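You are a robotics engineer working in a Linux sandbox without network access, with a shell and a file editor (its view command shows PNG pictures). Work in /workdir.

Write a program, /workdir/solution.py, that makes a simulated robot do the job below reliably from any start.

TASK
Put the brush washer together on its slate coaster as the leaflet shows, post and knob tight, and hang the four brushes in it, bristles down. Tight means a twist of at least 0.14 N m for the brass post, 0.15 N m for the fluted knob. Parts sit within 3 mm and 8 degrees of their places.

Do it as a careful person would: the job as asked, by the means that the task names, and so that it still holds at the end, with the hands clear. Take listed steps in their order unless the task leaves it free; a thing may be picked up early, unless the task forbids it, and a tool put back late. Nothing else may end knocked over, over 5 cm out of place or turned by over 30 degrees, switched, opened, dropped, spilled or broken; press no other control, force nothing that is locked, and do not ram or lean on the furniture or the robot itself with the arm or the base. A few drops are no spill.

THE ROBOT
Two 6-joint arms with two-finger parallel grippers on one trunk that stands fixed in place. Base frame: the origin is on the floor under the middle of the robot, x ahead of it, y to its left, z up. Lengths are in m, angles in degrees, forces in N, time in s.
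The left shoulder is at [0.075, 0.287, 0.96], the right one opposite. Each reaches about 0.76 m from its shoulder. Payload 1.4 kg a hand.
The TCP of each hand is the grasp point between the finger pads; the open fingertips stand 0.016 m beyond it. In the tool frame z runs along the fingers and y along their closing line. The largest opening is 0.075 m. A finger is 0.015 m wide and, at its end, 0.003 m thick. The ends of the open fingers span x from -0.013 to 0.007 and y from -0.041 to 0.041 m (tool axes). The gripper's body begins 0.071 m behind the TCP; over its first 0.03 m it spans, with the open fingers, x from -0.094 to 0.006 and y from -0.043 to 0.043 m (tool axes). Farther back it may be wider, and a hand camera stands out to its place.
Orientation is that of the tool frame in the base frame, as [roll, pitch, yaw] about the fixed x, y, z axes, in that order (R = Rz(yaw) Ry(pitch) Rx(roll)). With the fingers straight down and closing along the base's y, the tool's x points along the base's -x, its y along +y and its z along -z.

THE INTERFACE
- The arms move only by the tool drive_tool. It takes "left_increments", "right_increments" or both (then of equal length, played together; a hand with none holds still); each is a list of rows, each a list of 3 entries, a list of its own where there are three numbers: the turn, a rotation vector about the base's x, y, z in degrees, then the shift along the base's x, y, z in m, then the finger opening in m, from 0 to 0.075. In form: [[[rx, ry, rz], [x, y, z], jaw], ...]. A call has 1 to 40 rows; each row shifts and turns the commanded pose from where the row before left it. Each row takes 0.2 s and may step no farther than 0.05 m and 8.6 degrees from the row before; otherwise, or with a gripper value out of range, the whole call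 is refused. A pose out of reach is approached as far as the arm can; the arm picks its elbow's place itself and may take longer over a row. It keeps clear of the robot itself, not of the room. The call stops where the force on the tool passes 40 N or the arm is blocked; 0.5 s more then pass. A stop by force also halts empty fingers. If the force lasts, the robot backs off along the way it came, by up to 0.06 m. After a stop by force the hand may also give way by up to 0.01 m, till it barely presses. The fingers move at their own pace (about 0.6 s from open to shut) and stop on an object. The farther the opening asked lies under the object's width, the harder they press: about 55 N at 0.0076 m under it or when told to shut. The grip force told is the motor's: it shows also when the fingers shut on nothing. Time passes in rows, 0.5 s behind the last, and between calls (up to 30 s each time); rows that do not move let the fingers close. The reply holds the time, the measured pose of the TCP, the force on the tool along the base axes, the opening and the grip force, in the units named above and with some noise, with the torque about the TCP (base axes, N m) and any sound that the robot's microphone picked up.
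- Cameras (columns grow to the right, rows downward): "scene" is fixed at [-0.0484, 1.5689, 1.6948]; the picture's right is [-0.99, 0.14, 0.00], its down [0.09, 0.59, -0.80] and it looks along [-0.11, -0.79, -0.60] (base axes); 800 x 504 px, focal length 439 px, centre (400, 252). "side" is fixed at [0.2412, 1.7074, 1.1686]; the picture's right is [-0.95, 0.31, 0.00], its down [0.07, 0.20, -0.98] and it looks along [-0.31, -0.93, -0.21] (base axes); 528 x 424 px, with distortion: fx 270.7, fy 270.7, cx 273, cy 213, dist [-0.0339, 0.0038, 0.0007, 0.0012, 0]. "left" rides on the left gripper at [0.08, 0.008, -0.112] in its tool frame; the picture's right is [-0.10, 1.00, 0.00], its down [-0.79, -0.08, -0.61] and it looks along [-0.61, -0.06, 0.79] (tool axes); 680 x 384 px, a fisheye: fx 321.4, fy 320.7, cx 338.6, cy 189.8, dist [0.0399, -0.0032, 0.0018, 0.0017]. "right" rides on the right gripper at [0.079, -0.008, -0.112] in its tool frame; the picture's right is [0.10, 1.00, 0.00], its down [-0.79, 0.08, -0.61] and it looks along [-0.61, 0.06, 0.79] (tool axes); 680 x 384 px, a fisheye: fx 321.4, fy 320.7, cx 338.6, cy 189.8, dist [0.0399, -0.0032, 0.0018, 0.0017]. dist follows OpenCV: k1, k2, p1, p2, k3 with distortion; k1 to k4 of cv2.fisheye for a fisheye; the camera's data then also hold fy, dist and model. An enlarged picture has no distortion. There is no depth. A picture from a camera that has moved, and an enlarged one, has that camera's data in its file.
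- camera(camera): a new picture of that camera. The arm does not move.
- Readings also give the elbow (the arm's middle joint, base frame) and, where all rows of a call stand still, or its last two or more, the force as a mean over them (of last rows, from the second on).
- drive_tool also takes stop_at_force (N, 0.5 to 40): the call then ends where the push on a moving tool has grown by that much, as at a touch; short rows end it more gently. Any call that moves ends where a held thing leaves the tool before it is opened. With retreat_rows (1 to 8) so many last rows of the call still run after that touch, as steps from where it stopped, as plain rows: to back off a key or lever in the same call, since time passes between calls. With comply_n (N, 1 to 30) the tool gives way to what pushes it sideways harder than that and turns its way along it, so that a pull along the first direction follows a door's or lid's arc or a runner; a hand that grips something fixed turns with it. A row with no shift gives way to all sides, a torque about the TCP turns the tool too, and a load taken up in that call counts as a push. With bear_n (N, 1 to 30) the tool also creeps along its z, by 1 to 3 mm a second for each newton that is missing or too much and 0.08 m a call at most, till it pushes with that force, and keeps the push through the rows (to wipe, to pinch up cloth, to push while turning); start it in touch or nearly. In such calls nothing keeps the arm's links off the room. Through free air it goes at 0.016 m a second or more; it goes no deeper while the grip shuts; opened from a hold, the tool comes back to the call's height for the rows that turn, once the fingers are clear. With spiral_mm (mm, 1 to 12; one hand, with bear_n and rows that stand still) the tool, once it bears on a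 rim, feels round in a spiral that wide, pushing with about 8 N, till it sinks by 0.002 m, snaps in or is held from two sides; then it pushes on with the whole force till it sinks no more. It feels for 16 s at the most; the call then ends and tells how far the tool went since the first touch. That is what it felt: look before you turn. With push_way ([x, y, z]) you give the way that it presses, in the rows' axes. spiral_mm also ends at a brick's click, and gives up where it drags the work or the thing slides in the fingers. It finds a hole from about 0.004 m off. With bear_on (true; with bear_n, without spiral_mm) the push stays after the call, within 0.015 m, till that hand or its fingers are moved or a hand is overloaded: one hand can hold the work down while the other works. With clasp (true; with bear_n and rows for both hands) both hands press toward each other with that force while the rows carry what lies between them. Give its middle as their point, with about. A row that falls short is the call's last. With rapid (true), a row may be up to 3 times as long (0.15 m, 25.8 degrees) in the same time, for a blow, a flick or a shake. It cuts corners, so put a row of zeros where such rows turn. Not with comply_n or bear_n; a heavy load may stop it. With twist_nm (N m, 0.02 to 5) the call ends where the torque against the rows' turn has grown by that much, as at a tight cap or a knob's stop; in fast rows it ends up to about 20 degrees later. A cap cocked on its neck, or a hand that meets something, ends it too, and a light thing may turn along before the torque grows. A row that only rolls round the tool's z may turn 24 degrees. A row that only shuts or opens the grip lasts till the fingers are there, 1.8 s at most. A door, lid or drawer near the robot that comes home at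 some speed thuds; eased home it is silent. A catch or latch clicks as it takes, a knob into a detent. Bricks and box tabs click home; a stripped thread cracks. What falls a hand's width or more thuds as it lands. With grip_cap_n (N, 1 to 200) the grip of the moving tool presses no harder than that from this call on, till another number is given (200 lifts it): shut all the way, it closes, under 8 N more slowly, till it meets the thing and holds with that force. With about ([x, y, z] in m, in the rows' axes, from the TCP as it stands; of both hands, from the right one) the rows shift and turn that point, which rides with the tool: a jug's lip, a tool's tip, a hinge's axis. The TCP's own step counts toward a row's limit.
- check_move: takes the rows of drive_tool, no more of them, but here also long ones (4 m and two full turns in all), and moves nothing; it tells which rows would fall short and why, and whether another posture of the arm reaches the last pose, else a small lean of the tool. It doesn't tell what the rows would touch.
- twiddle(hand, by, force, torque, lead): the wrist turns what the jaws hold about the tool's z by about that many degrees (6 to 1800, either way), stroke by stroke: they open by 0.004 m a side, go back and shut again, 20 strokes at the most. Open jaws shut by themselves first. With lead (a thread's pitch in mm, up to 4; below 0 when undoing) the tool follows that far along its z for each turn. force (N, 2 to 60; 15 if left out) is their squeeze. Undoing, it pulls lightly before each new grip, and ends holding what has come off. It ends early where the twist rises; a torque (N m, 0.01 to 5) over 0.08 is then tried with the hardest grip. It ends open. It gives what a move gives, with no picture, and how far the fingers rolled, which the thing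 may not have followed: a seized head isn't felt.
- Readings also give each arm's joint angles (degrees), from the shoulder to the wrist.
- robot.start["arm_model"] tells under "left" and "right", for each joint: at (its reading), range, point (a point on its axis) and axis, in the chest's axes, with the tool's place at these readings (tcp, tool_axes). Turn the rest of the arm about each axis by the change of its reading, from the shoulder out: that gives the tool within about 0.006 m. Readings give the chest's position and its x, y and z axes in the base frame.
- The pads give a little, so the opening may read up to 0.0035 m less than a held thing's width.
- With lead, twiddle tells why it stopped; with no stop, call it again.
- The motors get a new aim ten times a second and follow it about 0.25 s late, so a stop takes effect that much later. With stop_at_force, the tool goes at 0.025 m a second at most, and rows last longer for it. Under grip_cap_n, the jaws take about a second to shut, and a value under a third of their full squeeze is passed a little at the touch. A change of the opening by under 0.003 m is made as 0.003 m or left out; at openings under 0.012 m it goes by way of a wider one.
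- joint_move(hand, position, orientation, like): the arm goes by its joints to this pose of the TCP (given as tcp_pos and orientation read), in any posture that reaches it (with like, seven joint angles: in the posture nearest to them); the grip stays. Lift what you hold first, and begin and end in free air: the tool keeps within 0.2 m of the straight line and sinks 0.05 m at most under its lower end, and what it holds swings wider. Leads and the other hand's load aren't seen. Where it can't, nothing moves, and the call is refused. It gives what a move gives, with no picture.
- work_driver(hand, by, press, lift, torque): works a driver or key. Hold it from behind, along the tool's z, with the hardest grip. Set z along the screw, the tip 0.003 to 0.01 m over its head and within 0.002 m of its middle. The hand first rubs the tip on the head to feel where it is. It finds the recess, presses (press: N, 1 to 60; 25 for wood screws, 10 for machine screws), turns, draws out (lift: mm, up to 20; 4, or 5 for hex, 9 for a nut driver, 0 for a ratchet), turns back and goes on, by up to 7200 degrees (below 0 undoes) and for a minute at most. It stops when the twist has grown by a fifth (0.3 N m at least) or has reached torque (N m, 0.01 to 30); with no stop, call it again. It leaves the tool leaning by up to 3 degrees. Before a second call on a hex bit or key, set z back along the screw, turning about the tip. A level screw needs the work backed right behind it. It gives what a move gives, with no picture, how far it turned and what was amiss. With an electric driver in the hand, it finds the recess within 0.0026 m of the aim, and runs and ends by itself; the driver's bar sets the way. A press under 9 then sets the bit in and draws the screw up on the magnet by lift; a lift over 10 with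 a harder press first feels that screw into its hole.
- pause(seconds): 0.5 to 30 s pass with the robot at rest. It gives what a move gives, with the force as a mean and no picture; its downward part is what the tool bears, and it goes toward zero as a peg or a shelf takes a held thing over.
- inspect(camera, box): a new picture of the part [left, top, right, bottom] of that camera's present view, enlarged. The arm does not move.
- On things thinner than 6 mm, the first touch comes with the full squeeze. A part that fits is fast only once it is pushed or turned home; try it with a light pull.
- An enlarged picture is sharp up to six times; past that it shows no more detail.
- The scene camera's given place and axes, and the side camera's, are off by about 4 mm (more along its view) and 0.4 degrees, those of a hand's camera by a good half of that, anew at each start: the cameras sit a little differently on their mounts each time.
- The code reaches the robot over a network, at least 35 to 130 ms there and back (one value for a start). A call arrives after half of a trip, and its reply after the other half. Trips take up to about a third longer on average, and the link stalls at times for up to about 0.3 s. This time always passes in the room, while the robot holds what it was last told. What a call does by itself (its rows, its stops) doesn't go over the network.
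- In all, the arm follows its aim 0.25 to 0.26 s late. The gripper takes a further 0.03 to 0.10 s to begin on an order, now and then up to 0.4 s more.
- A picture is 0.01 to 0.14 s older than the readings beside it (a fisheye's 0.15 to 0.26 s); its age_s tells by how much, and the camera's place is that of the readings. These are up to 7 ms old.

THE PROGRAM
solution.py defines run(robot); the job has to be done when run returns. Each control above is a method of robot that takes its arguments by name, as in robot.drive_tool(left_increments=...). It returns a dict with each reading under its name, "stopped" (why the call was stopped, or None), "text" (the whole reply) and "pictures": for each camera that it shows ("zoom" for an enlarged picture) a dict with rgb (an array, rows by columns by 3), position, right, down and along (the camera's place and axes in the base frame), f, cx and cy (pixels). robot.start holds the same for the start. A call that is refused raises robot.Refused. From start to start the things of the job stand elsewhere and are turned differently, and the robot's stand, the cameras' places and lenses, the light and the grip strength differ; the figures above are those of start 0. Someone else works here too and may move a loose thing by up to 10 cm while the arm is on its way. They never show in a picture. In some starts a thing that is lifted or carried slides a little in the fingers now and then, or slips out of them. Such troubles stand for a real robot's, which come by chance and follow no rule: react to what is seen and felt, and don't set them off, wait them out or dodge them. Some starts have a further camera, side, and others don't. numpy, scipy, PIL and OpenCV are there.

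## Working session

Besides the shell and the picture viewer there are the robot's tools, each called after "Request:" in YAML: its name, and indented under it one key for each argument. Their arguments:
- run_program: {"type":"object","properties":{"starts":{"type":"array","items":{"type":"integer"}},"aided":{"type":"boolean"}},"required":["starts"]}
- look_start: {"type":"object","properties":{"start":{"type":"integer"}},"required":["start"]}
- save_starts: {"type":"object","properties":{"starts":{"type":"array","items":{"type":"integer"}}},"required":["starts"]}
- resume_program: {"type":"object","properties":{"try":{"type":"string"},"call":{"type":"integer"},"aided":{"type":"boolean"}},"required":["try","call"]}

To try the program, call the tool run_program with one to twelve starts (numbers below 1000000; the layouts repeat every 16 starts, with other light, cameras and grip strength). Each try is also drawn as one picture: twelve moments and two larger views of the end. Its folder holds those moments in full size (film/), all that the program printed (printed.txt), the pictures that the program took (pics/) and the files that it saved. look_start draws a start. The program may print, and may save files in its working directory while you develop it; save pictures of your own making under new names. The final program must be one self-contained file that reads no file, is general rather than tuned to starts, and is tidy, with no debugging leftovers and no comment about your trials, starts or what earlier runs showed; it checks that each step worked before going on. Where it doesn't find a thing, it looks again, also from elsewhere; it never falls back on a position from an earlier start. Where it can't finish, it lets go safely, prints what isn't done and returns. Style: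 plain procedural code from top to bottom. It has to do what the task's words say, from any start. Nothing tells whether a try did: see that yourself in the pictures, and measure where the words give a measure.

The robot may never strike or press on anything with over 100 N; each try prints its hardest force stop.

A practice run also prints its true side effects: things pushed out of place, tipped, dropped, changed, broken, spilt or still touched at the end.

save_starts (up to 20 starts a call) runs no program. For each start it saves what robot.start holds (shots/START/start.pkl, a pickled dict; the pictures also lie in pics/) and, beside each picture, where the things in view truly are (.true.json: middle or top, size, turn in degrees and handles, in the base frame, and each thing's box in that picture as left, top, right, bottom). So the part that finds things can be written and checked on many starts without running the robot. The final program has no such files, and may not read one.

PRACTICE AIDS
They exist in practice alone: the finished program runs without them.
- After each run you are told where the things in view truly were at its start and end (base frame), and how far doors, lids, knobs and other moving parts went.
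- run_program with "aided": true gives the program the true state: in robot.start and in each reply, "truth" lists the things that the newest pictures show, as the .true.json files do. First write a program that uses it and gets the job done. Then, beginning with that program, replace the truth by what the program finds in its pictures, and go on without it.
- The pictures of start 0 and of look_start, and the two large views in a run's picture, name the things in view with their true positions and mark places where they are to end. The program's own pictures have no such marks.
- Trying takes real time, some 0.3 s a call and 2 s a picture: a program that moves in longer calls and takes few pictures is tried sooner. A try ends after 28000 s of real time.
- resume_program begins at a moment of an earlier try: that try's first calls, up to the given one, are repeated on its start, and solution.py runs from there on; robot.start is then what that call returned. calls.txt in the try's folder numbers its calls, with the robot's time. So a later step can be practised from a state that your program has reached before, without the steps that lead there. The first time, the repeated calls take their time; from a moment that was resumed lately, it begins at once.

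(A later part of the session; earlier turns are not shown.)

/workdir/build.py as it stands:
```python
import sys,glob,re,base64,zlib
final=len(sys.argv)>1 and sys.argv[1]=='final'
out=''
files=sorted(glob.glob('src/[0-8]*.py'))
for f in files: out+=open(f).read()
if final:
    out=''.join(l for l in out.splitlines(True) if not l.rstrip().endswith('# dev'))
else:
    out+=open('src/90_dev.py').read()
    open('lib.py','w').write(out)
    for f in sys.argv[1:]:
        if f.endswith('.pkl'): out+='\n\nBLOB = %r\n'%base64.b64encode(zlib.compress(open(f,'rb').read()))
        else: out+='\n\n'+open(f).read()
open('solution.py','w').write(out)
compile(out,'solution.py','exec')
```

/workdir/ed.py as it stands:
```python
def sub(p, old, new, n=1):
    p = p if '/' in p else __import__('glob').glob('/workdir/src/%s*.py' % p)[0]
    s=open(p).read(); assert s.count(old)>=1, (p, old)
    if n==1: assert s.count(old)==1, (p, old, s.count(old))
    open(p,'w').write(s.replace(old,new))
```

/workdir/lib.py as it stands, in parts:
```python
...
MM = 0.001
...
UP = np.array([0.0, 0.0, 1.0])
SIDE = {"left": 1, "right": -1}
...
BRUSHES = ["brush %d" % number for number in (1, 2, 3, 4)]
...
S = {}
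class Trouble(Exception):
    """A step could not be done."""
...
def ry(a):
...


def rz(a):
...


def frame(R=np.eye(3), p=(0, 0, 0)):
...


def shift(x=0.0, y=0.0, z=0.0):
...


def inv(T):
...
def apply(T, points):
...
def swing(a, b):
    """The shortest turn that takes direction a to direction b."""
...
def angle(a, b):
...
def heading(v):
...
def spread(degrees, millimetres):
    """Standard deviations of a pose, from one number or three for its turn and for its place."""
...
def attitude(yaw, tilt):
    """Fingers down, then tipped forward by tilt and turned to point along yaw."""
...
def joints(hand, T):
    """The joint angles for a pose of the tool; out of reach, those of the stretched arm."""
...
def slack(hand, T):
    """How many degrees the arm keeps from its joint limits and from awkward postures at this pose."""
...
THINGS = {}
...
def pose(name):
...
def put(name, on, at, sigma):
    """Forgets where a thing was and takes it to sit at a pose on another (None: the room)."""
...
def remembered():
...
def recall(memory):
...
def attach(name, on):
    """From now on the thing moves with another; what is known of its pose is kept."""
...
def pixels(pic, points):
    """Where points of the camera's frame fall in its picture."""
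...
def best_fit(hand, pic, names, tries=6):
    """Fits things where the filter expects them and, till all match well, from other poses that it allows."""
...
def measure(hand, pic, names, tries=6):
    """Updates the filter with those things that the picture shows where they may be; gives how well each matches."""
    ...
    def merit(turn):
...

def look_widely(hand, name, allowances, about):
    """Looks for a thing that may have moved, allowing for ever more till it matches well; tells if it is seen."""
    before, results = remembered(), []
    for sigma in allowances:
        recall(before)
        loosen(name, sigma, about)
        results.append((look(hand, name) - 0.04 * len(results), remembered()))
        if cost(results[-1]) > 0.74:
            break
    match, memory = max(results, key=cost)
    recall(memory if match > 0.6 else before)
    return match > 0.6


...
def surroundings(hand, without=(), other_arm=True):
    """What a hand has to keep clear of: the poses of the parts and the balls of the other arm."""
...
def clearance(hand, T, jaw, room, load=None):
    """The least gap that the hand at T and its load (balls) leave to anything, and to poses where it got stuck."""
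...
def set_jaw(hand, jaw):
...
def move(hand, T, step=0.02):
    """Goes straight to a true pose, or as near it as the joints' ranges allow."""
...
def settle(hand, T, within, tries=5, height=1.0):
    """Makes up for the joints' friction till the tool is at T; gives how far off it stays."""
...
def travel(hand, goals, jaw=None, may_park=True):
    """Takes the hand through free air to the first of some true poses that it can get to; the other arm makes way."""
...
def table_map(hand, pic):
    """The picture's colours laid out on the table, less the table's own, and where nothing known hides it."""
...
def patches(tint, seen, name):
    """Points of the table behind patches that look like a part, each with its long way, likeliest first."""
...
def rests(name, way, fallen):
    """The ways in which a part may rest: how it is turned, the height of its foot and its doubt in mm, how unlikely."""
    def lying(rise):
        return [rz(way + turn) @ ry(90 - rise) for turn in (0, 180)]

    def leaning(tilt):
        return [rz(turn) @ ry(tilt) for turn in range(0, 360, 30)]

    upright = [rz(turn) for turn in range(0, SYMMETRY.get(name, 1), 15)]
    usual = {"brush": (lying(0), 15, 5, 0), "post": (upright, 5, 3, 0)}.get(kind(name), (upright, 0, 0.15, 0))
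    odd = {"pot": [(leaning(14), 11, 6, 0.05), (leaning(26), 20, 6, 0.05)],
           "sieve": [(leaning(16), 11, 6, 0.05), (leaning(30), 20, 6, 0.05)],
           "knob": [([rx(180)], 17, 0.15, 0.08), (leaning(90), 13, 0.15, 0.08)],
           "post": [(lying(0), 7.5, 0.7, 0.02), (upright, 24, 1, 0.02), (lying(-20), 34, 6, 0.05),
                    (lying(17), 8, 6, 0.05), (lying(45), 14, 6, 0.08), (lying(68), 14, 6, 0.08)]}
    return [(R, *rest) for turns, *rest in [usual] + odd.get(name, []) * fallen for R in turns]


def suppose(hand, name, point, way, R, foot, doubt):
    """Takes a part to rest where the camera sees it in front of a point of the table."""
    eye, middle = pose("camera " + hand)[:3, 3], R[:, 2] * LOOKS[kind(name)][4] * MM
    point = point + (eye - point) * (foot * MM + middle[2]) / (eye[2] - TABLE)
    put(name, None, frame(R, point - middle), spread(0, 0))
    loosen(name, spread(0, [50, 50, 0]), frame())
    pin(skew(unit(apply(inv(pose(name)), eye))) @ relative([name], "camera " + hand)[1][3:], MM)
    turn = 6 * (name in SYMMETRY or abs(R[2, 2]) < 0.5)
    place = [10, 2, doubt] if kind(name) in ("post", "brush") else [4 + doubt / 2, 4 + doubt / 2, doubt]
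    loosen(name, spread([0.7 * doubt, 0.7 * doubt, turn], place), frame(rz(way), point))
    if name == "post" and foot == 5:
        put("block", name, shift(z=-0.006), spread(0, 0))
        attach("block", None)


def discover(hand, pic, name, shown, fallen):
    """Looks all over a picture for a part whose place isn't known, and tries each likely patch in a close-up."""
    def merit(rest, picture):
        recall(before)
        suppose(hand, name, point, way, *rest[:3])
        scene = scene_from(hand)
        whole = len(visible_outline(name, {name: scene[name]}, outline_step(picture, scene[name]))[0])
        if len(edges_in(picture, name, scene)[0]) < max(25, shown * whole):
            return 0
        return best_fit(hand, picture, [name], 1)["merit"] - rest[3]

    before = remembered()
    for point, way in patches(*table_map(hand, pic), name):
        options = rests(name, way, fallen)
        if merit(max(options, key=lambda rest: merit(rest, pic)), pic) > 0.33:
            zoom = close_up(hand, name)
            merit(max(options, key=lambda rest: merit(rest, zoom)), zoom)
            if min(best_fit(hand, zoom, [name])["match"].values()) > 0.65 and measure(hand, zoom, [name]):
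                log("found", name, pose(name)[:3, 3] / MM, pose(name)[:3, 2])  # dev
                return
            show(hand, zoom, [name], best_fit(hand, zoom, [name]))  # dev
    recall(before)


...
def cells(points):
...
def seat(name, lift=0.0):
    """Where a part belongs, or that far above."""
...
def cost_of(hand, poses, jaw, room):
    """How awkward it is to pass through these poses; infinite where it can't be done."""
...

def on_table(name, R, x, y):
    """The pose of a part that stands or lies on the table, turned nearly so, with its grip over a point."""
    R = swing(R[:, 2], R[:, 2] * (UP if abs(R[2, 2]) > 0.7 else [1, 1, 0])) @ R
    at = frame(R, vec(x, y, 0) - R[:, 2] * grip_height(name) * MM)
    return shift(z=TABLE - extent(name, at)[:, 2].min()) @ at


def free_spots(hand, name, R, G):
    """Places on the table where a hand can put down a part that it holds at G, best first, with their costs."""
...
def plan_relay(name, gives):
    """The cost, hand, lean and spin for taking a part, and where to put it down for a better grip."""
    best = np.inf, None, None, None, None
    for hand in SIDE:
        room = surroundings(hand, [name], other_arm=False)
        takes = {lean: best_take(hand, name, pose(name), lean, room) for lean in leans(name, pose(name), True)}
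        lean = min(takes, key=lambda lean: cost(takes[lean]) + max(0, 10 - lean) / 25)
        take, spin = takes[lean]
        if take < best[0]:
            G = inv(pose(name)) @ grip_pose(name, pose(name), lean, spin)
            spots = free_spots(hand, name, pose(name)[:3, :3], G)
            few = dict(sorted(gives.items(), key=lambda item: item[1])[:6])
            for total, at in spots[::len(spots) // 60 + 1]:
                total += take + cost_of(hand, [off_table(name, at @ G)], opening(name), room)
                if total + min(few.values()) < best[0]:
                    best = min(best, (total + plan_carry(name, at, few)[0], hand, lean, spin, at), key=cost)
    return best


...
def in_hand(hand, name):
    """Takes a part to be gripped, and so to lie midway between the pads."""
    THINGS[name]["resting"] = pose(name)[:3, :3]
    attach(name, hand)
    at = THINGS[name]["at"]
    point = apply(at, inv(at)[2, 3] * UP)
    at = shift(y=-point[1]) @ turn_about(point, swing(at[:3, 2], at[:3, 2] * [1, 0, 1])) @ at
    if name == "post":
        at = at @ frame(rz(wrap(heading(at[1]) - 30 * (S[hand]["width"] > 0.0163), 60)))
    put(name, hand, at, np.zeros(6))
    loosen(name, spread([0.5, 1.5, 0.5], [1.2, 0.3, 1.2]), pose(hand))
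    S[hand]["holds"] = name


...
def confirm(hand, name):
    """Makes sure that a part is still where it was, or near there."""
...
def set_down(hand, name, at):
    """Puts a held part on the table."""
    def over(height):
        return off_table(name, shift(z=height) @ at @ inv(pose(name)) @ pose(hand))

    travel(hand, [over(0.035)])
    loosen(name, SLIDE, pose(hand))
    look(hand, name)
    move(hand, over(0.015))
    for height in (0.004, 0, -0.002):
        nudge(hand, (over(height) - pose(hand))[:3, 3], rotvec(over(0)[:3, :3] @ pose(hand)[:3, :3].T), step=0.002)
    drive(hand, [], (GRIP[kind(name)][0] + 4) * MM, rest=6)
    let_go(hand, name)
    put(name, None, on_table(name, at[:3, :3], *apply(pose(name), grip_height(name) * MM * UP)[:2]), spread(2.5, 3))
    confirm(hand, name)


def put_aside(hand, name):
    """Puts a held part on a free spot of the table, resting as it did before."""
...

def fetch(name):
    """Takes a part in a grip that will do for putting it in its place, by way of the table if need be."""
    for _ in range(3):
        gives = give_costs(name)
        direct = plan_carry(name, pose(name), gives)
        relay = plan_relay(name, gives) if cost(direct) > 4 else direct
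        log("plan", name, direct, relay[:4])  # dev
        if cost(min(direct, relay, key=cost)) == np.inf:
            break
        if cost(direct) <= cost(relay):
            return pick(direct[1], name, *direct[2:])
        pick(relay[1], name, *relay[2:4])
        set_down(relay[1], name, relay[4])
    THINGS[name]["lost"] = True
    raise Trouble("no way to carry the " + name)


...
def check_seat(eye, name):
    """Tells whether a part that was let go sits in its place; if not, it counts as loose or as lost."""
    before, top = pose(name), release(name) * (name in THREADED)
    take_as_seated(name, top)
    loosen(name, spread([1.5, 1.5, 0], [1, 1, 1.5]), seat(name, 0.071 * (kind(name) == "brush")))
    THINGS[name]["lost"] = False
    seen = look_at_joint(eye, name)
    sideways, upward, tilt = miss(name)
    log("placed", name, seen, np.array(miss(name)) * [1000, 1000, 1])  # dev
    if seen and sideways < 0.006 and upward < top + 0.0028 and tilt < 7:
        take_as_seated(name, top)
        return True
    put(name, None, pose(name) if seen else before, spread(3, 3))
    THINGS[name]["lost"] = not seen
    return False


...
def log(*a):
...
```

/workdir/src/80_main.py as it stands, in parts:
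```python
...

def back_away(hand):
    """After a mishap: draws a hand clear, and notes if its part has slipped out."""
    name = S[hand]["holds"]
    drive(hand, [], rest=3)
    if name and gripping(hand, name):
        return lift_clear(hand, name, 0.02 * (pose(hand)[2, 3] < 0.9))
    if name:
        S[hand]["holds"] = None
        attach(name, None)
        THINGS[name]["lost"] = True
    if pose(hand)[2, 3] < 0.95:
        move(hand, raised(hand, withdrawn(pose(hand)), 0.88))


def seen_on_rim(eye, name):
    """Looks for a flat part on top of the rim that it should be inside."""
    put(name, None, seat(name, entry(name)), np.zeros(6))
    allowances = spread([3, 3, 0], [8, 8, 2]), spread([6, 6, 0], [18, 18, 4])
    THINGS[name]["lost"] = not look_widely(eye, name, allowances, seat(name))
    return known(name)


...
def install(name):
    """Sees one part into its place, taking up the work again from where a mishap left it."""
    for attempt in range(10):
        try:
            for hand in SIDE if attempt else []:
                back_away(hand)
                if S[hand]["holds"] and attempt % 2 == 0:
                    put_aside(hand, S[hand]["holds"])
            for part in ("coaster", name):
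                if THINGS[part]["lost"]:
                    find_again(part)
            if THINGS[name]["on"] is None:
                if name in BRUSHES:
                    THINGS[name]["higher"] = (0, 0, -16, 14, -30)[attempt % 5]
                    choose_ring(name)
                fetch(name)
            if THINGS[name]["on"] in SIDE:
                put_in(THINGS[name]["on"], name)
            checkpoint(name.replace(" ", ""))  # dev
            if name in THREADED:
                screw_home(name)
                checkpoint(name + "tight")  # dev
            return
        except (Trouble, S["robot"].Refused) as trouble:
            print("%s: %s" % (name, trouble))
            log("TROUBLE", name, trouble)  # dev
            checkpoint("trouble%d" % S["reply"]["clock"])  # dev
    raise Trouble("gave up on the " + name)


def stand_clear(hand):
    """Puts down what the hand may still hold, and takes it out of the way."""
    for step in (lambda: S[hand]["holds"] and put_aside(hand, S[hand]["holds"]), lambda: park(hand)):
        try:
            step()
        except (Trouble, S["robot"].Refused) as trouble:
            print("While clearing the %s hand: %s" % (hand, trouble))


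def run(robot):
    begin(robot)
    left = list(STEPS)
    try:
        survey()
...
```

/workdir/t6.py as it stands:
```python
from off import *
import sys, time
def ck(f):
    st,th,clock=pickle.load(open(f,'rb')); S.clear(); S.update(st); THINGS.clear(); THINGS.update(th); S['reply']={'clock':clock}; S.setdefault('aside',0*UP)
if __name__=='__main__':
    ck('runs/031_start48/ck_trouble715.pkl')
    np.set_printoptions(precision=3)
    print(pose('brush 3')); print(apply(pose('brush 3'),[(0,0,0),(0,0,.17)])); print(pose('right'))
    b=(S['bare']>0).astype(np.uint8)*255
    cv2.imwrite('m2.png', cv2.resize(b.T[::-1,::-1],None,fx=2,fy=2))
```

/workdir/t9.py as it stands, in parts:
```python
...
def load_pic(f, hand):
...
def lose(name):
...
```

View /workdir/runs/035_start83/film.png

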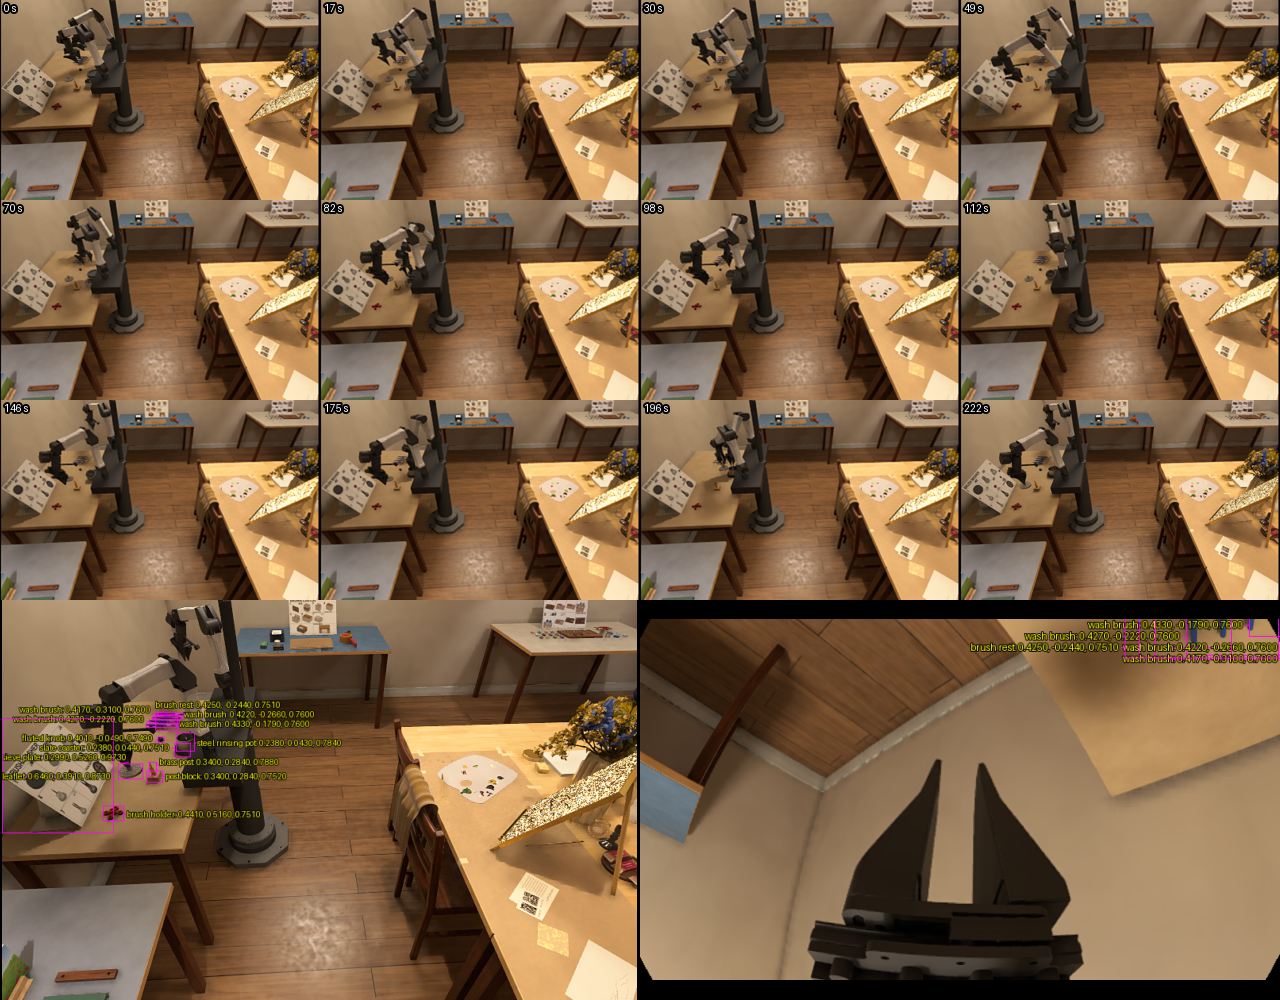

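```bash
cd /workdir && ./lg 035_start99 " case|step|fingers (left|right)" 170 | awk '/found sieve/{n++} n>=2' | grep -v -E "fit[0-9]+ (left|right) x1.0|truth: .*\|" | head -60; cat > t18.py <<'EOF'
from t6 import *
ims=[]
for s,ps in ((96,[(673,147)]),(65,[(498,761)]),(66,[(484,466)]),(99,[])):
    ck('runs/035_start%d/ck_survey.pkl'%s)
    b=S['bare']; im=np.dstack([(b<0)*255,(b>0)*200,S['table']*255]).astype(np.uint8)
    for p in ps: cv2.circle(im,tuple(cells(np.array([[p[0]*MM,p[1]*MM]]))[0].astype(int)),5,(255,255,0),-1)
    ims.append(im.transpose(1,0,2)[::-1,::-1])
from PIL import Image
Image.fromarray(np.vstack([np.hstack(ims[:2]),np.hstack(ims[2:])])).save('m.png')
EOF
python3 t18.py
```

```text
[ 205| 564] found sieve [324.89 51.1 753.88] [0.31 0.02 0.95]
[ 205| 564] plan sieve ((0.563), 'right', 20, (19.238)) ((0.563), 'right', 20, (19.238))
[ 223| 585] fit087 right x3.6 sur 1 sieve 0.95/687 d1.1mm 0.3deg
[ 223| 585] truth: sieve [-7. 1. 1.] z735 tilt 18/18 yaw -33.0
[ 225| 589] fit088 right x3.2 sur 1 sieve 0.96/768 d0.8mm 0.1deg
[ 225| 589] truth: sieve [-7. 1. 1.] z735 tilt 18/18 yaw -33.0
[ 229| 594] gripped sieve 0.017 [ 0.29 -0.28 0.11 0.91 0.63 1.23]
[ 230| 600] fit089 right x2.7 sur 0 sieve 0.94/647 d0.2mm 0.2deg
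[ 230| 600] truth: sieve [-7. 1. 1.] z773 tilt 18/18 yaw -33.0
[ 232| 603] TEXT stopped in row 3 (right hand): the held thing left the tool; the commanded pose is now the measured one
[ 232| 603] TROUBLE sieve stopped in row 3 (right hand): the held thing left the tool; the commanded pose is now the measured one
[ 232| 603] CHECKPOINT trouble232 clock 232.4
[ 241| 617] fit090 left x5.5 sur 15 sieve 0.24/134 d4.3mm 3.0deg | pot 0.94/671 d0.4mm 0.1deg | coaster 0.76/701 d0.4mm 0.1deg
[ 241| 617] fit091 left x5.5 sur 1 pot 0.94/688 d0.4mm 0.1deg | coaster 0.76/701 d0.4mm 0.1deg
[ 241| 618] fit092 left x5.5 sur 1 sieve 0.22/135 d1.0mm 0.7deg
[ 241| 618] placed sieve False [0. 0. 0.]
[ 241| 623] fit093 left x5.1 sur 5 sieve 0.52/531 d17.3mm 0.0deg
[ 241| 628] fit094 left x3.6 sur 1 sieve 0.49/449 d17.0mm 0.0deg
[ 247| 635] fit095 left x5.5 sur 15 sieve 0.34/110 d3.3mm 3.1deg | pot 0.92/669 d1.5mm 0.0deg | coaster 0.74/710 d1.4mm 0.1deg
[ 247| 635] fit096 left x5.5 sur 2 pot 0.91/679 d1.5mm 0.0deg | coaster 0.74/710 d1.3mm 0.1deg
[ 247| 635] fit097 left x5.5 sur 0 sieve 0.31/105 d0.8mm 0.3deg
[ 247| 635] placed sieve False [ 0. -0. 0.]
[ 247| 640] fit098 left x5.1 sur 5 sieve 0.53/528 d18.2mm 0.0deg
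[ 247| 644] fit099 left x3.7 sur 1 sieve 0.50/458 d17.9mm 0.0deg
[ 256| 668] fit102 left x5.4 sur 1 sieve 0.91/386 d2.0mm 0.1deg
[ 256| 668] truth: sieve [-6. 2. 0.] z740 tilt 0/0 yaw -54.0
[ 256| 668] found sieve [344.08 54.6 740.02] [-0. -0. 1.]
[ 256| 670] plan sieve ((0.319), 'right', 20, (56.369)) ((0.319), 'right', 20, (56.369))
[ 265| 680] fit103 right x3.7 sur 2 sieve 0.94/706 d1.7mm 0.1deg
[ 265| 680] truth: sieve [-6. 2. 0.] z740 tilt 0/0 yaw -54.0
[ 267| 684] fit104 right x3.3 sur 0 sieve 0.97/754 d0.3mm 0.0deg
[ 267| 684] truth: sieve [-6. 2. 0.] z740 tilt 0/0 yaw -54.0
[ 273| 692] gripped sieve 0.016 [ 0.07 0.26 0.13 -1.05 -0.35 0.04]
[ 274| 697] fit105 right x2.7 sur 0 sieve 0.96/649 d0.3mm 0.1deg
[ 274| 697] truth: sieve [-6. 1. 0.] z772 tilt 1/1 yaw -54.0
[ 281| 709] TEXT stopped in row 7 (right hand): the held thing left the tool; the commanded pose is now the measured one
[ 281| 709] TROUBLE sieve stopped in row 7 (right hand): the held thing left the tool; the commanded pose is now the measured one
[ 281| 709] CHECKPOINT trouble281 clock 281.2
[ 290| 721] fit106 left x5.5 sur 3 sieve 0.22/137 d1.9mm 1.3deg | pot 0.90/681 d0.3mm 0.0deg | coaster 0.73/705 d0.5mm 0.1deg
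[ 290| 722] fit107 left x5.5 sur 0 pot 0.89/689 d0.3mm 0.0deg | coaster 0.73/705 d0.5mm 0.1deg
[ 290| 722] fit108 left x5.5 sur 1 sieve 0.23/139 d1.2mm 0.9deg
[ 290| 722] placed sieve False [0. 0. 0.]
[ 290| 727] fit109 left x5.1 sur 5 sieve 0.51/531 d17.2mm 0.0deg
[ 290| 732] fit110 left x3.5 sur 1 sieve 0.50/449 d16.6mm 0.0deg
[ 296| 739] fit111 left x5.5 sur 3 sieve 0.28/95 d1.0mm 1.3deg | pot 0.92/676 d1.3mm 0.1deg | coaster 0.71/709 d1.1mm 0.1deg
[ 296| 740] fit112 left x5.5 sur 2 pot 0.91/683 d1.3mm 0.1deg | coaster 0.71/709 d1.1mm 0.1deg
[ 296| 741] fit113 left x5.5 sur 16 sieve 0.33/83 d4.3mm 2.0deg
[ 296| 741] placed sieve False [0. 0. 0.]
[ 296| 747] fit114 left x5.2 sur 5 sieve 0.52/531 d17.9mm 0.0deg
[ 296| 752] fit115 left x3.7 sur 1 sieve 0.51/459 d17.8mm 0.0deg
[ 312| 783] fit119 left x5.7 sur 33 sieve 0.69/321 d30.2mm 15.1deg
[ 312| 783] truth: sieve [-27. -2. 22.] z709 tilt 44/136 yaw -143.0
[ 312| 783] found sieve [335.53 23.36 768.06] [-0.69 -0.11 0.72]
[ 312| 785] plan sieve (inf, None, None, None) ((1.736), 'left', -35, (191.116))
[ 324| 795] fit120 left x4.0 sur 2 sieve 0.70/507 d0.5mm 0.6deg
[ 324| 795] truth: sieve [-27. -2. 22.] z709 tilt 44/136 yaw -143.0
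[ 324| 799] fit121 left x3.0 sur 0 sieve 0.71/439 d0.6mm 1.0deg
[ 324| 799] truth: sieve [-28. -2. 23.] z709 tilt 44/136 yaw -143.0
[ 327| 804] fit122 left x3.5 sur 5 sieve 0.73/469 d0.6mm 0.5deg
[ 327| 804] truth: sieve [-28. -2. 23.] z709 tilt 44/136 yaw -143.0
```

View /workdir/m.png

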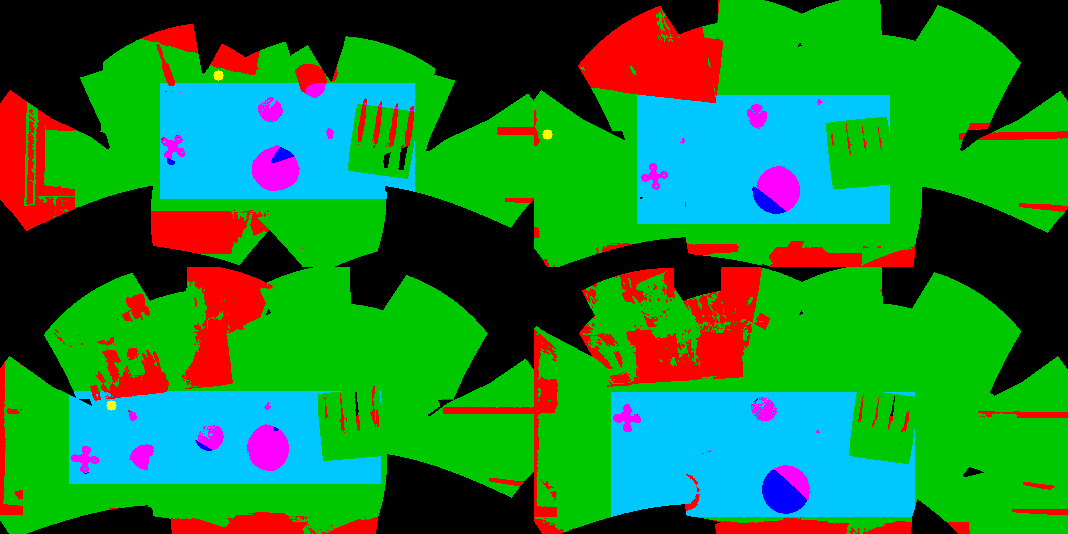

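```bash
cd /workdir && for s in 83 93 96 98 99 65 66; do echo "== $s"; grep -hE -B2 "found (pot|sieve) " runs/035_start$s/log.txt | grep -E "fit|found" | paste - - | sed -E 's/  +/ /g; s/\[ *[0-9]+\| *[0-9]+\]//g' | tail -n +3 | head -9 | cut -c1-150; done; grep -h "fit.* sieve" runs/035_start96/log.txt | grep -v "x1.0" | sed -n 14,24p | cut -c1-100
```

```text
== 83
 fit061 left x3.0 sur 0 pot 0.87/934 d3.3mm 2.3deg	 found pot [234.9 115.01 761.24] [-0.03 0.46 0.89]
== 93
 fit038 left x3.6 sur 4 pot 0.93/823 d12.0mm 6.9deg	 found pot [543.05 -23.88 756.15] [0.07 0.33 0.94]
 fit054 left x5.4 sur 2 sieve 0.95/410 d0.9mm 0.2deg	 found sieve [496.47 43.41 740.01] [-0. 0. 1.]
== 96
 fit038 right x3.4 sur 1 pot 0.95/860 d7.7mm 4.2deg	 found pot [470.29 -70.37 754.33] [ 0.26 -0.17 0.95]
 fit065 right x5.6 sur 12 sieve 0.78/346 d14.0mm 10.1deg	 found sieve [673.45 146.71 754.22] [ 0.59 -0.13 0.8 ]
 fit070 left x2.4 sur 9 sieve 0.67/229 d15.8mm 6.0deg	 found sieve [708.2 361.53 745.21] [ 0.51 -0.1 0.86]
 fit075 left x2.4 sur 9 sieve 0.66/227 d15.9mm 5.9deg	 found sieve [708.4 362.99 745.41] [ 0.51 -0.1 0.85]
 fit080 left x2.4 sur 9 sieve 0.69/228 d15.8mm 5.9deg	 found sieve [709.16 362.04 745. ] [ 0.51 -0.1 0.85]
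 fit085 left x2.4 sur 6 sieve 0.69/228 d12.9mm 6.6deg	 found sieve [705.97 367.07 759.41] [ 0.49 -0.11 0.86]
 fit090 left x2.4 sur 8 sieve 0.69/235 d17.4mm 5.6deg	 found sieve [697.26 364.05 763.79] [ 0.48 -0.1 0.87]
 fit095 left x2.4 sur 12 sieve 0.68/235 d21.4mm 6.4deg	 found sieve [695.35 368.09 765.08] [ 0.49 -0.11 0.87]
 fit100 left x2.4 sur 8 sieve 0.66/232 d16.9mm 6.1deg	 found sieve [699.68 366.73 762.36] [ 0.49 -0.11 0.87]
== 98
 fit054 left x4.1 sur 3 pot 0.90/889 d3.7mm 0.1deg	 found pot [351.55 317.73 740.05] [-0. 0. 1.]
 fit070 left x3.3 sur 5 pot 0.86/977 d9.3mm 6.3deg	 found pot [374.87 102.29 757.65] [0.02 0.18 0.98]
== 99
 fit086 left x4.3 sur 1 sieve 0.91/555 d6.0mm 2.6deg	 found sieve [324.89 51.1 753.88] [0.31 0.02 0.95]
 fit102 left x5.4 sur 1 sieve 0.91/386 d2.0mm 0.1deg	 found sieve [344.08 54.6 740.02] [-0. -0. 1.]
 fit119 left x5.7 sur 33 sieve 0.69/321 d30.2mm 15.1deg	 found sieve [335.53 23.36 768.06] [-0.69 -0.11 0.72]
 fit179 right x4.2 sur 3 sieve 0.65/283 d11.7mm 1.4deg	 found sieve [ 799.81 -221.91 752.46] [0.48 0. 0.88]
 fit209 right x3.9 sur 3 sieve 0.66/282 d10.6mm 3.6deg	 found sieve [618.05 149.55 762.96] [-0.05 0.54 0.84]
 fit229 left x3.4 sur 16 sieve 0.66/289 d22.6mm 6.8deg	 found sieve [580.09 214.97 742.46] [0.58 0.07 0.81]
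 fit280 right x5.6 sur 3 sieve 0.68/327 d10.4mm 1.6deg	 found sieve [ 805.92 -481.15 751.19] [0.48 0. 0.88]
 fit324 right x5.6 sur 2 sieve 0.68/328 d8.5mm 1.4deg	 found sieve [ 804.33 -480.13 752.18] [0.48 0. 0.88]
 fit367 right x5.5 sur 2 sieve 0.67/302 d9.2mm 1.4deg	 found sieve [ 802.8 -431.58 753.34] [0.48 0. 0.88]
== 65
 fit097 left x3.1 sur 6 sieve 0.65/267 d16.2mm 2.9deg	 found sieve [498.63 761.18 770.72] [-0. 0.54 0.84]
 fit106 left x3.1 sur 5 sieve 0.66/269 d13.9mm 3.0deg	 found sieve [493.07 758.99 772.29] [-0. 0.54 0.84]
 fit118 left x3.1 sur 6 sieve 0.67/267 d15.8mm 3.0deg	 found sieve [497.69 760.99 771.22] [-0. 0.54 0.84]
 fit136 left x2.4 sur 8 sieve 0.66/233 d14.5mm 6.9deg	 found sieve [580.74 329.82 754.13] [ 0.58 -0.07 0.81]
 fit192 left x3.0 sur 6 sieve 0.72/255 d16.0mm 0.5deg	 found sieve [444.59 759.24 771.53] [-0. 0.51 0.86]
 fit204 left x3.1 sur 11 sieve 0.68/259 d24.0mm 2.8deg	 found sieve [501.17 773.89 763.4 ] [-0.01 0.54 0.84]
 fit220 left x2.4 sur 9 sieve 0.76/238 d17.1mm 7.4deg	 found sieve [578.29 330.15 755.8 ] [ 0.58 -0.08 0.81]
 fit254 left x3.1 sur 7 sieve 0.68/259 d16.2mm 3.3deg	 found sieve [381.63 765.68 771.27] [-0. 0.55 0.84]
 fit297 left x2.2 sur 7 sieve 0.66/243 d17.7mm 4.4deg	 found sieve [600.93 465.61 755.01] [ 0.5 -0.08 0.86]
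== 66
 fit154 left x5.2 sur 13 sieve 0.74/351 d24.7mm 3.8deg	 found sieve [483.98 466.03 751.27] [0.5 0.07 0.86]
 fit245 left x5.2 sur 10 sieve 0.73/366 d21.6mm 4.2deg	 found sieve [479.65 467.86 753.49] [0.51 0.07 0.86]
 fit339 left x5.2 sur 16 sieve 0.68/386 d28.0mm 3.8deg	 found sieve [462.22 466.75 763.77] [0.5 0.07 0.86]
 fit434 left x5.2 sur 12 sieve 0.71/368 d23.8mm 4.0deg	 found sieve [481.67 465.77 752.6 ] [0.5 0.07 0.86]
 fit530 left x5.2 sur 11 sieve 0.74/365 d21.8mm 4.2deg	 found sieve [482.91 468.55 751.82] [0.51 0.07 0.86]
 fit558 right x5.6 sur 2 sieve 0.65/323 d10.4mm 0.7deg	 found sieve [801.65 -63.75 753.78] [0.49 0. 0.87]
 fit639 left x5.2 sur 9 sieve 0.69/366 d19.5mm 4.0deg	 found sieve [481.47 473.19 752.43] [0.51 0.07 0.86]
 fit735 left x5.2 sur 15 sieve 0.74/344 d25.8mm 3.9deg	 found sieve [487.28 466.72 749.33] [0.5 0.07 0.86]
 fit833 left x5.2 sur 10 sieve 0.68/352 d20.9mm 3.9deg	 found sieve [485.58 473.27 750.07] [0.5 0.07 0.86]
[ 161| 467]   fit068 left x5.8 sur 14 sieve 0.41/461 d22.7mm 5.4deg
[ 161| 489]   fit069 left x5.6 sur 5 sieve 0.38/499 d14.8mm 4.3deg
[ 161| 509]   fit070 left x2.4 sur 9 sieve 0.67/229 d15.8mm 6.0deg
[ 190| 551]   fit073 left x5.8 sur 12 sieve 0.40/458 d22.0mm 4.2deg
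[ 190| 586]   fit074 left x5.5 sur 2 sieve 0.39/480 d9.6mm 2.2deg
[ 190| 606]   fit075 left x2.4 sur 9 sieve 0.66/227 d15.9mm 5.9deg
[ 221| 638]   fit078 left x5.8 sur 8 sieve 0.34/442 d17.1mm 2.3deg
[ 221| 657]   fit079 left x5.5 sur 12 sieve 0.39/474 d20.6mm 9.4deg
[ 221| 673]   fit080 left x2.4 sur 9 sieve 0.69/228 d15.8mm 5.9deg
[ 249| 699]   fit083 left x5.8 sur 18 sieve 0.41/449 d23.7mm 8.0deg
[ 249| 721]   fit084 left x5.5 sur 3 sieve 0.37/475 d10.3mm 2.1deg
```

```bash
cd /workdir && cat > _e.py <<'EOF'
from ed import sub
sub('55','''    odd = {"pot": [(leaning(14), 11, 6, 0.05), (leaning(26), 20, 6, 0.05)],
           "sieve": [(leaning(16), 11, 6, 0.05), (leaning(30), 20, 6, 0.05)],
''','''    odd = {"pot": [(leaning(14), 11, 6, 0.15), (leaning(26), 20, 6, 0.15)],
           "sieve": [(leaning(16), 11, 6, 0.15), (leaning(30), 20, 6, 0.15), (leaning(135.5), 35, 2, 0.12)],
''')
sub('55','abs(R[2, 2]) < 0.5)','R[2, 2] < 0.5)')
sub('55','''            merit(max(options, key=lambda rest: merit(rest, zoom)), zoom)
            if min(best_fit(hand, zoom, [name])["match"].values()) > 0.65 and measure(hand, zoom, [name]):
''','''            rest = max(options, key=lambda rest: merit(rest, zoom))
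            merit(rest, zoom)
            if best_fit(hand, zoom, [name])["match"][name] > 0.65 + rest[3] and measure(hand, zoom, [name]):
''')
sub('40','def look_widely(hand, name, allowances, about):','def look_widely(hand, name, allowances, about, least=0.6):')
sub('40','''    recall(memory if match > 0.6 else before)
    return match > 0.6''','''    recall(memory if match > least else before)
    return match > least''')
sub('80','look_widely(eye, name, allowances, seat(name))','look_widely(eye, name, allowances, seat(name), 0.72)')
sub('62','''    if seen and sideways < 0.006 and upward < top + 0.0028 and tilt < 7:
''','''    play = 2.5 if name in BRUSHES else 1
    if seen and sideways < 0.0025 * play and upward < top + 0.0028 and tilt < 2.2 * play:
''')
# levelling is up to the caller
sub('60','''def on_table(name, R, x, y):
    """The pose of a part that stands or lies on the table, turned nearly so, with its grip over a point."""
    R = swing(R[:, 2], R[:, 2] * (UP if abs(R[2, 2]) > 0.7 else [1, 1, 0])) @ R
''','''def levelled(at):
    """How a part is turned once it stands straight or lies flat."""
    return swing(at[:3, 2], at[:3, 2] * (UP if abs(at[2, 2]) > 0.7 else [1, 1, 0])) @ at[:3, :3]


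def on_table(name, R, x, y):
    """The pose of a part that rests on the table, turned so, with its grip over a point."""
''')
sub('60','free_spots(hand, name, pose(name)[:3, :3], G)','free_spots(hand, name, levelled(pose(name)), G)')
sub('62','THINGS[name]["resting"] = pose(name)[:3, :3]','THINGS[name]["resting"] = levelled(pose(name))')
sub('62','on_table(name, at[:3, :3], *apply','on_table(name, levelled(at), *apply')
sub('62','''def fetch(name):
    """Takes a part in a grip that will do for putting it in its place, by way of the table if need be."""
''','''def turn_up(name):
    """Pinches the upper edge of a sieve that lies on its side, and lets it slide off the fingers right way up."""
    def pinch(roll, back=0.0):
        R = attitude(heading(-pose(name)[2, :2]), 90) @ rz(roll)
        return pose(name) @ frame(R, 4.5 * MM * UP) @ shift(z=-0.036 - back)

    def awkwardness(hand, roll):
        room = surroundings(hand, [name], other_arm=False)
        return cost_of(hand, [pinch(roll, back) for back in (0, 0.03, 0.06)], 0.03, room)

    awkward, hand, roll = min((awkwardness(*way), *way) for way in itertools.product(SIDE, (90, -90)))
    log("turn up", awkward, hand, roll)  # dev
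    if awkward == np.inf:
        THINGS[name]["lost"] = True
        raise Trouble("no way to turn up the " + name)
    travel(hand, [pinch(roll, 0.06)], 0.03)
    confirm(hand, name)
    move(hand, pinch(roll, 0.028))
    confirm(hand, name)
    settle(hand, pinch(roll), 1.2 * MM)
    set_jaw(hand, 0)
    log("pinched", S[hand]["width"])  # dev
    THINGS[name]["resting"] = ry(-35) @ rz(-heading(pose(name)[2, :2]))
    attach(name, hand)
    S[hand]["holds"] = name
    move(hand, shift(z=0.04) @ pose(hand), step=0.012)
    if S[hand]["width"] < 0.004 or not look_widely(hand, name, (spread(3, 2), spread(7, 4)), pose(hand)):
        raise Trouble("the fingers missed the " + name)
    put_aside(hand, name)


def fetch(name):
    """Takes a part in a grip that will do for putting it in its place, by way of the table if need be."""
    if name == "sieve" and pose(name)[2, 2] < 0:
        turn_up(name)
''')
sub('80','''            for hand in SIDE if attempt else []:
                back_away(hand)
''','''            for hand in SIDE if attempt else []:
                if_possible(back_away, hand)
''')
sub('80','''def back_away(hand):''','''def if_possible(step, *arguments):
    try:
        step(*arguments)
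    except (Trouble, S["robot"].Refused) as trouble:
        print("%s: %s" % (step.__name__.replace("_", " "), trouble))
        log("TROUBLE", step.__name__, trouble)  # dev


def back_away(hand):''')
s=open('src/80_main.py').read()
a,b=s.index('def stand_clear'),s.index('def run(')
s=s[:a]+s[b:]
s=s.replace('''        stand_clear(hand)
''','''        if S[hand]["holds"]:
            if_possible(put_aside, hand, S[hand]["holds"])
        if_possible(park, hand)
''')
open('src/80_main.py','w').write(s)
EOF
python3 _e.py && python3 build.py && python3 names.py | tail -3
grep -n "dev drop\|DROP sieve" runs/035_start96/log.txt runs/035_start66/log.txt runs/035_start65/log.txt| cut -c1-120; for s in 96 66 65 99; do echo $s; ls runs/035_start$s/pics | grep -E "(left|right).png" | tr '\n' ' ' | cut -c1-420; echo; ls runs/035_start$s | grep ck_tr | sort -V | head -5 | tr '\n' ' '; done
```

```text
unused: ['ConvexHull', '_', 'put_truth', 'restore', 'run']
long lines: [2028, 2043, 2047, 2056, 2081, 2100, 2101, 2107, 2110, 2120]
runs/035_start96/log.txt:58:[  51| 162] TROUBLE pot dev drop
runs/035_start96/log.txt:128:[ 125| 361] DROP sieve at [462.76  -7.6  831.83] k 8 of 13 from axis 79
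runs/035_start96/log.txt:129:[ 128| 367] TROUBLE sieve dev drop
runs/035_start66/log.txt:107:[ 102| 304] TROUBLE pot dev drop
runs/035_start66/log.txt:121:[ 121| 346] DROP sieve at [378.17  79.47 843.79] k 7 of 11 from axis 78
runs/035_start66/log.txt:122:[ 123| 351] TROUBLE sieve dev drop
runs/035_start65/log.txt:123:[ 115| 337] TROUBLE pot dev drop
runs/035_start65/log.txt:175:[ 164| 470] DROP sieve at [403.89  72.9  832.39] k 8 of 12 from axis 74
runs/035_start65/log.txt:176:[ 166| 475] TROUBLE sieve dev drop
96
000_left.png 000_right.png 003_left.png 006_right.png 009_left.png 018_right.png 026_left.png 029_right.png 066_right.png 130_right.png 137_left.png 147_left.png 157_left.png 167_left.png 177_left.png 186_left.png 196_left.png 205_left.png 

ck_trouble50.pkl ck_trouble128.pkl ck_trouble147.pkl ck_trouble161.pkl ck_trouble190.pkl 66
000_left.png 000_right.png 003_left.png 005_right.png 009_left.png 027_right.png 033_left.png 039_right.png 041_left.png 044_right.png 046_left.png 049_right.png 051_left.png 054_right.png 056_left.png 059_right.png 061_left.png 117_left.png 121_left.png 124_right.png 127_left.png 131_right.png 133_left.png 138_right.png 141_left.png 143_right.png 150_left.png 152_right.png 155_left.png 159_right.png 164_left.png 166

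ck_trouble101.pkl ck_trouble123.pkl ck_trouble504.pkl ck_trouble873.pkl ck_trouble1215.pkl 65
000_left.png 000_right.png 003_left.png 005_right.png 009_left.png 033_right.png 041_left.png 046_right.png 048_left.png 051_right.png 053_left.png 056_right.png 058_left.png 061_right.png 063_left.png 066_right.png 068_left.png 152_left.png 155_left.png 158_right.png 161_left.png 172_left.png 176_right.png 178_left.png 186_left.png 190_right.png 192_left.png 202_left.png 206_right.png 208_left.png 214_right.png 216_

ck_trouble115.pkl ck_trouble166.pkl ck_trouble208.pkl ck_trouble251.pkl ck_trouble279.pkl 99
000_left.png 000_right.png 004_left.png 006_right.png 009_left.png 026_right.png 036_left.png 040_right.png 042_left.png 045_right.png 049_left.png 053_right.png 055_left.png 059_right.png 062_left.png 064_right.png 067_left.png 069_right.png 072_left.png 159_left.png 187_left.png 220_left.png 249_left.png 253_left.png 256_right.png 261_left.png 264_right.png 267_left.png 271_right.png 276_left.png 281_right.png 286_

ck_trouble119.pkl ck_trouble181.pkl ck_trouble232.pkl ck_trouble281.pkl ck_trouble334.pkl 
```

```bash
cd /workdir && cat > t16.py <<'EOF'
from t9 import *
crops=[]
for s,c,n,hand,true in ((96,128,66,'right',(494,16,761)),(66,123,117,'left',(354,243,761)),(66,123,121,'left',(354,243,761)),(99,281,220,'left',(349,23,760)),(65,166,152,'left',(403,77,784)),(65,166,155,'left',(403,77,784))):
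    ck('runs/035_start%d/ck_trouble%d.pkl'%(s,c)); lose('sieve')
    pic=load_pic('runs/035_start%d/pics/%03d_%s.png'%(s,n,hand),hand)
    u=pixels(pic,apply(inv(pose('camera '+hand)),np.array(true)*MM)).astype(int)
    crops.append(cv2.resize(np.pad(pic['rgb'],((70,70),(70,70),(0,0)))[max(0,u[1]):u[1]+140,max(0,u[0]):u[0]+140],(280,280),interpolation=cv2.INTER_CUBIC)[::-1,::-1])
    before=remembered()
    for point,way in patches(*table_map(hand,pic),'sieve'):
        res=[]
        for rest in rests('sieve',way,True):
            recall(before); suppose(hand,'sieve',point,way,*rest[:3])
            r=best_fit(hand,pic,['sieve'],1); P=pose('camera '+hand)@r['poses'][0]
            res.append((round(r['merit']-rest[3],2),(apply(P,[0,0,.02])*1000).round(),round(angle(P[:3,2],UP)),P))
        res.sort(key=lambda r:-r[0])
        print(s,n,true,point.round(3)[:2],[r[:3] for r in res[:2]])
        if res[0][2]>120 and res[0][0]>0.5:
            put('sieve',None,res[0][3],spread(1,1)); name='sieve'
            def pinch(roll, back=0.0):
                R = attitude(heading(-pose(name)[2, :2]), 90) @ rz(roll)
                return pose(name) @ frame(R, 4.5 * MM * UP) @ shift(z=-0.036 - back)
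            for h in SIDE:
                for roll in (90,-90):
                    room=surroundings(h,[name],other_arm=False)
                    c=cost_of(h,[pinch(roll,b) for b in (0,.03,.06)],.03,room)
                    print('    ',h,roll,round(c,1),'slack %.0f gap %.0f'%(slack(h,pinch(roll)),clearance(h,pinch(roll),.03,room)*1000), joints(h,pinch(roll)).round(), len(free_spots(h,name,ry(-35)@rz(-heading(pose(name)[2,:2])),inv(pose(name))@pinch(roll))) if c<99 else '')
Image.fromarray(np.hstack(crops)).save('m.png')
EOF
python3 t16.py
```

```text
96 66 (494, 16, 761) [0.57 0.  ] [(0.52, array([557.,  -7., 758.]), 0), (0.32, array([539., -21., 767.]), 26)]
96 66 (494, 16, 761) [ 0.54 -0.07] [(0.32, array([536., -68., 759.]), 0), (0.32, array([531., -75., 772.]), 19)]
96 66 (494, 16, 761) [0.7  0.06] [(0.3, array([692.,  58., 758.]), 0), (0.3, array([654.,  38., 768.]), 38)]
96 66 (494, 16, 761) [0.79 0.03] [(0.22, array([783.,  33., 758.]), 0), (0.17, array([742.,  20., 762.]), 135)]
66 117 (354, 243, 761) [ 0.1  -0.05] [(0.24, array([110., -16., 761.]), 135), (0.21, array([105., -31., 762.]), 136)]
66 117 (354, 243, 761) [ 0.1  -0.14] [(0.17, array([ 105., -137.,  760.]), 0), (0.11, array([ 136., -103.,  760.]), 135)]
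66 117 (354, 243, 761) [ 0.1 -0.2] [(0.16, array([ 103., -188.,  759.]), 0), (0.12, array([ 141., -165.,  760.]), 135)]
66 117 (354, 243, 761) [0.56 0.17] [(0.33, array([509., 158., 757.]), 131), (0.31, array([554., 168., 785.]), 35)]
66 121 (354, 243, 761) [ 0.1  -0.14] [(0.29, array([ 102., -114.,  762.]), 136), (0.26, array([  99., -127.,  760.]), 0)]
66 121 (354, 243, 761) [0.55 0.32] [(0.21, array([551., 304., 780.]), 13), (0.2, array([551., 316., 758.]), 0)]
66 121 (354, 243, 761) [0.57 0.17] [(0.57, array([558., 155., 762.]), 134), (0.46, array([578., 179., 771.]), 20)]
     left 90 inf slack 5 gap 35 [ 18.  37. 119. -16. 108. 110.] 
     left -90 0.8 slack 43 gap 35 [ 29.  44. 104.  -5. 115. -61.] 76
     right 90 inf slack -12 gap 33 [ 53.  88.  14.  44. 119. -55.] 
     right -90 inf slack 4 gap 35 [ 46.  67.  58.  18. 115. 119.] 
66 121 (354, 243, 761) [ 0.1 -0.2] [(0.34, array([ 116., -177.,  789.]), 34), (0.29, array([ 116., -172.,  790.]), 31)]
99 220 (349, 23, 760) [ 0.38 -0.01] [(0.58, array([344.,  10., 760.]), 135), (0.54, array([345.,   5., 757.]), 135)]
     left 90 inf slack -31 gap 32 [ 46.  89.  14. 121.  78. -78.] 
     left -90 inf slack -32 gap 32 [ 37.  89.  14. 122.  84.  96.] 
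     right 90 inf slack -17 gap 32 [ 29.  59.  73.  76.  53. 138.] 
     right -90 inf slack -13 gap 32 [ 34.  88.  14. 103.  51. -36.] 
65 152 (403, 77, 784) [0.62 0.28] [(0.21, array([621., 280., 759.]), 0), (0.2, array([592., 271., 784.]), 31)]
65 152 (403, 77, 784) [0.75 0.26] [(0.21, array([714., 253., 796.]), 32), (0.21, array([707., 251., 803.]), 33)]
65 152 (403, 77, 784) [ 0.1  -0.11] [(0.23, array([121., -86., 762.]), 128), (0.17, array([138., -85., 761.]), 136)]
65 152 (403, 77, 784) [ 0.1  -0.16] [(0.18, array([ 135., -123.,  760.]), 136), (0.16, array([ 126., -135.,  761.]), 135)]
65 155 (403, 77, 784) [0.62 0.28] [(0.24, array([622., 281., 760.]), 0), (0.23, array([583., 274., 762.]), 136)]
65 155 (403, 77, 784) [0.75 0.27] [(0.32, array([728., 255., 789.]), 33), (0.2, array([733., 262., 758.]), 0)]
65 155 (403, 77, 784) [ 0.1  -0.13] [(0.22, array([136., -97., 760.]), 136), (0.16, array([114., -94., 777.]), 33)]
65 155 (403, 77, 784) [0.64 0.44] [(0.33, array([581., 419., 758.]), 131), (0.19, array([587., 420., 758.]), 135)]
```

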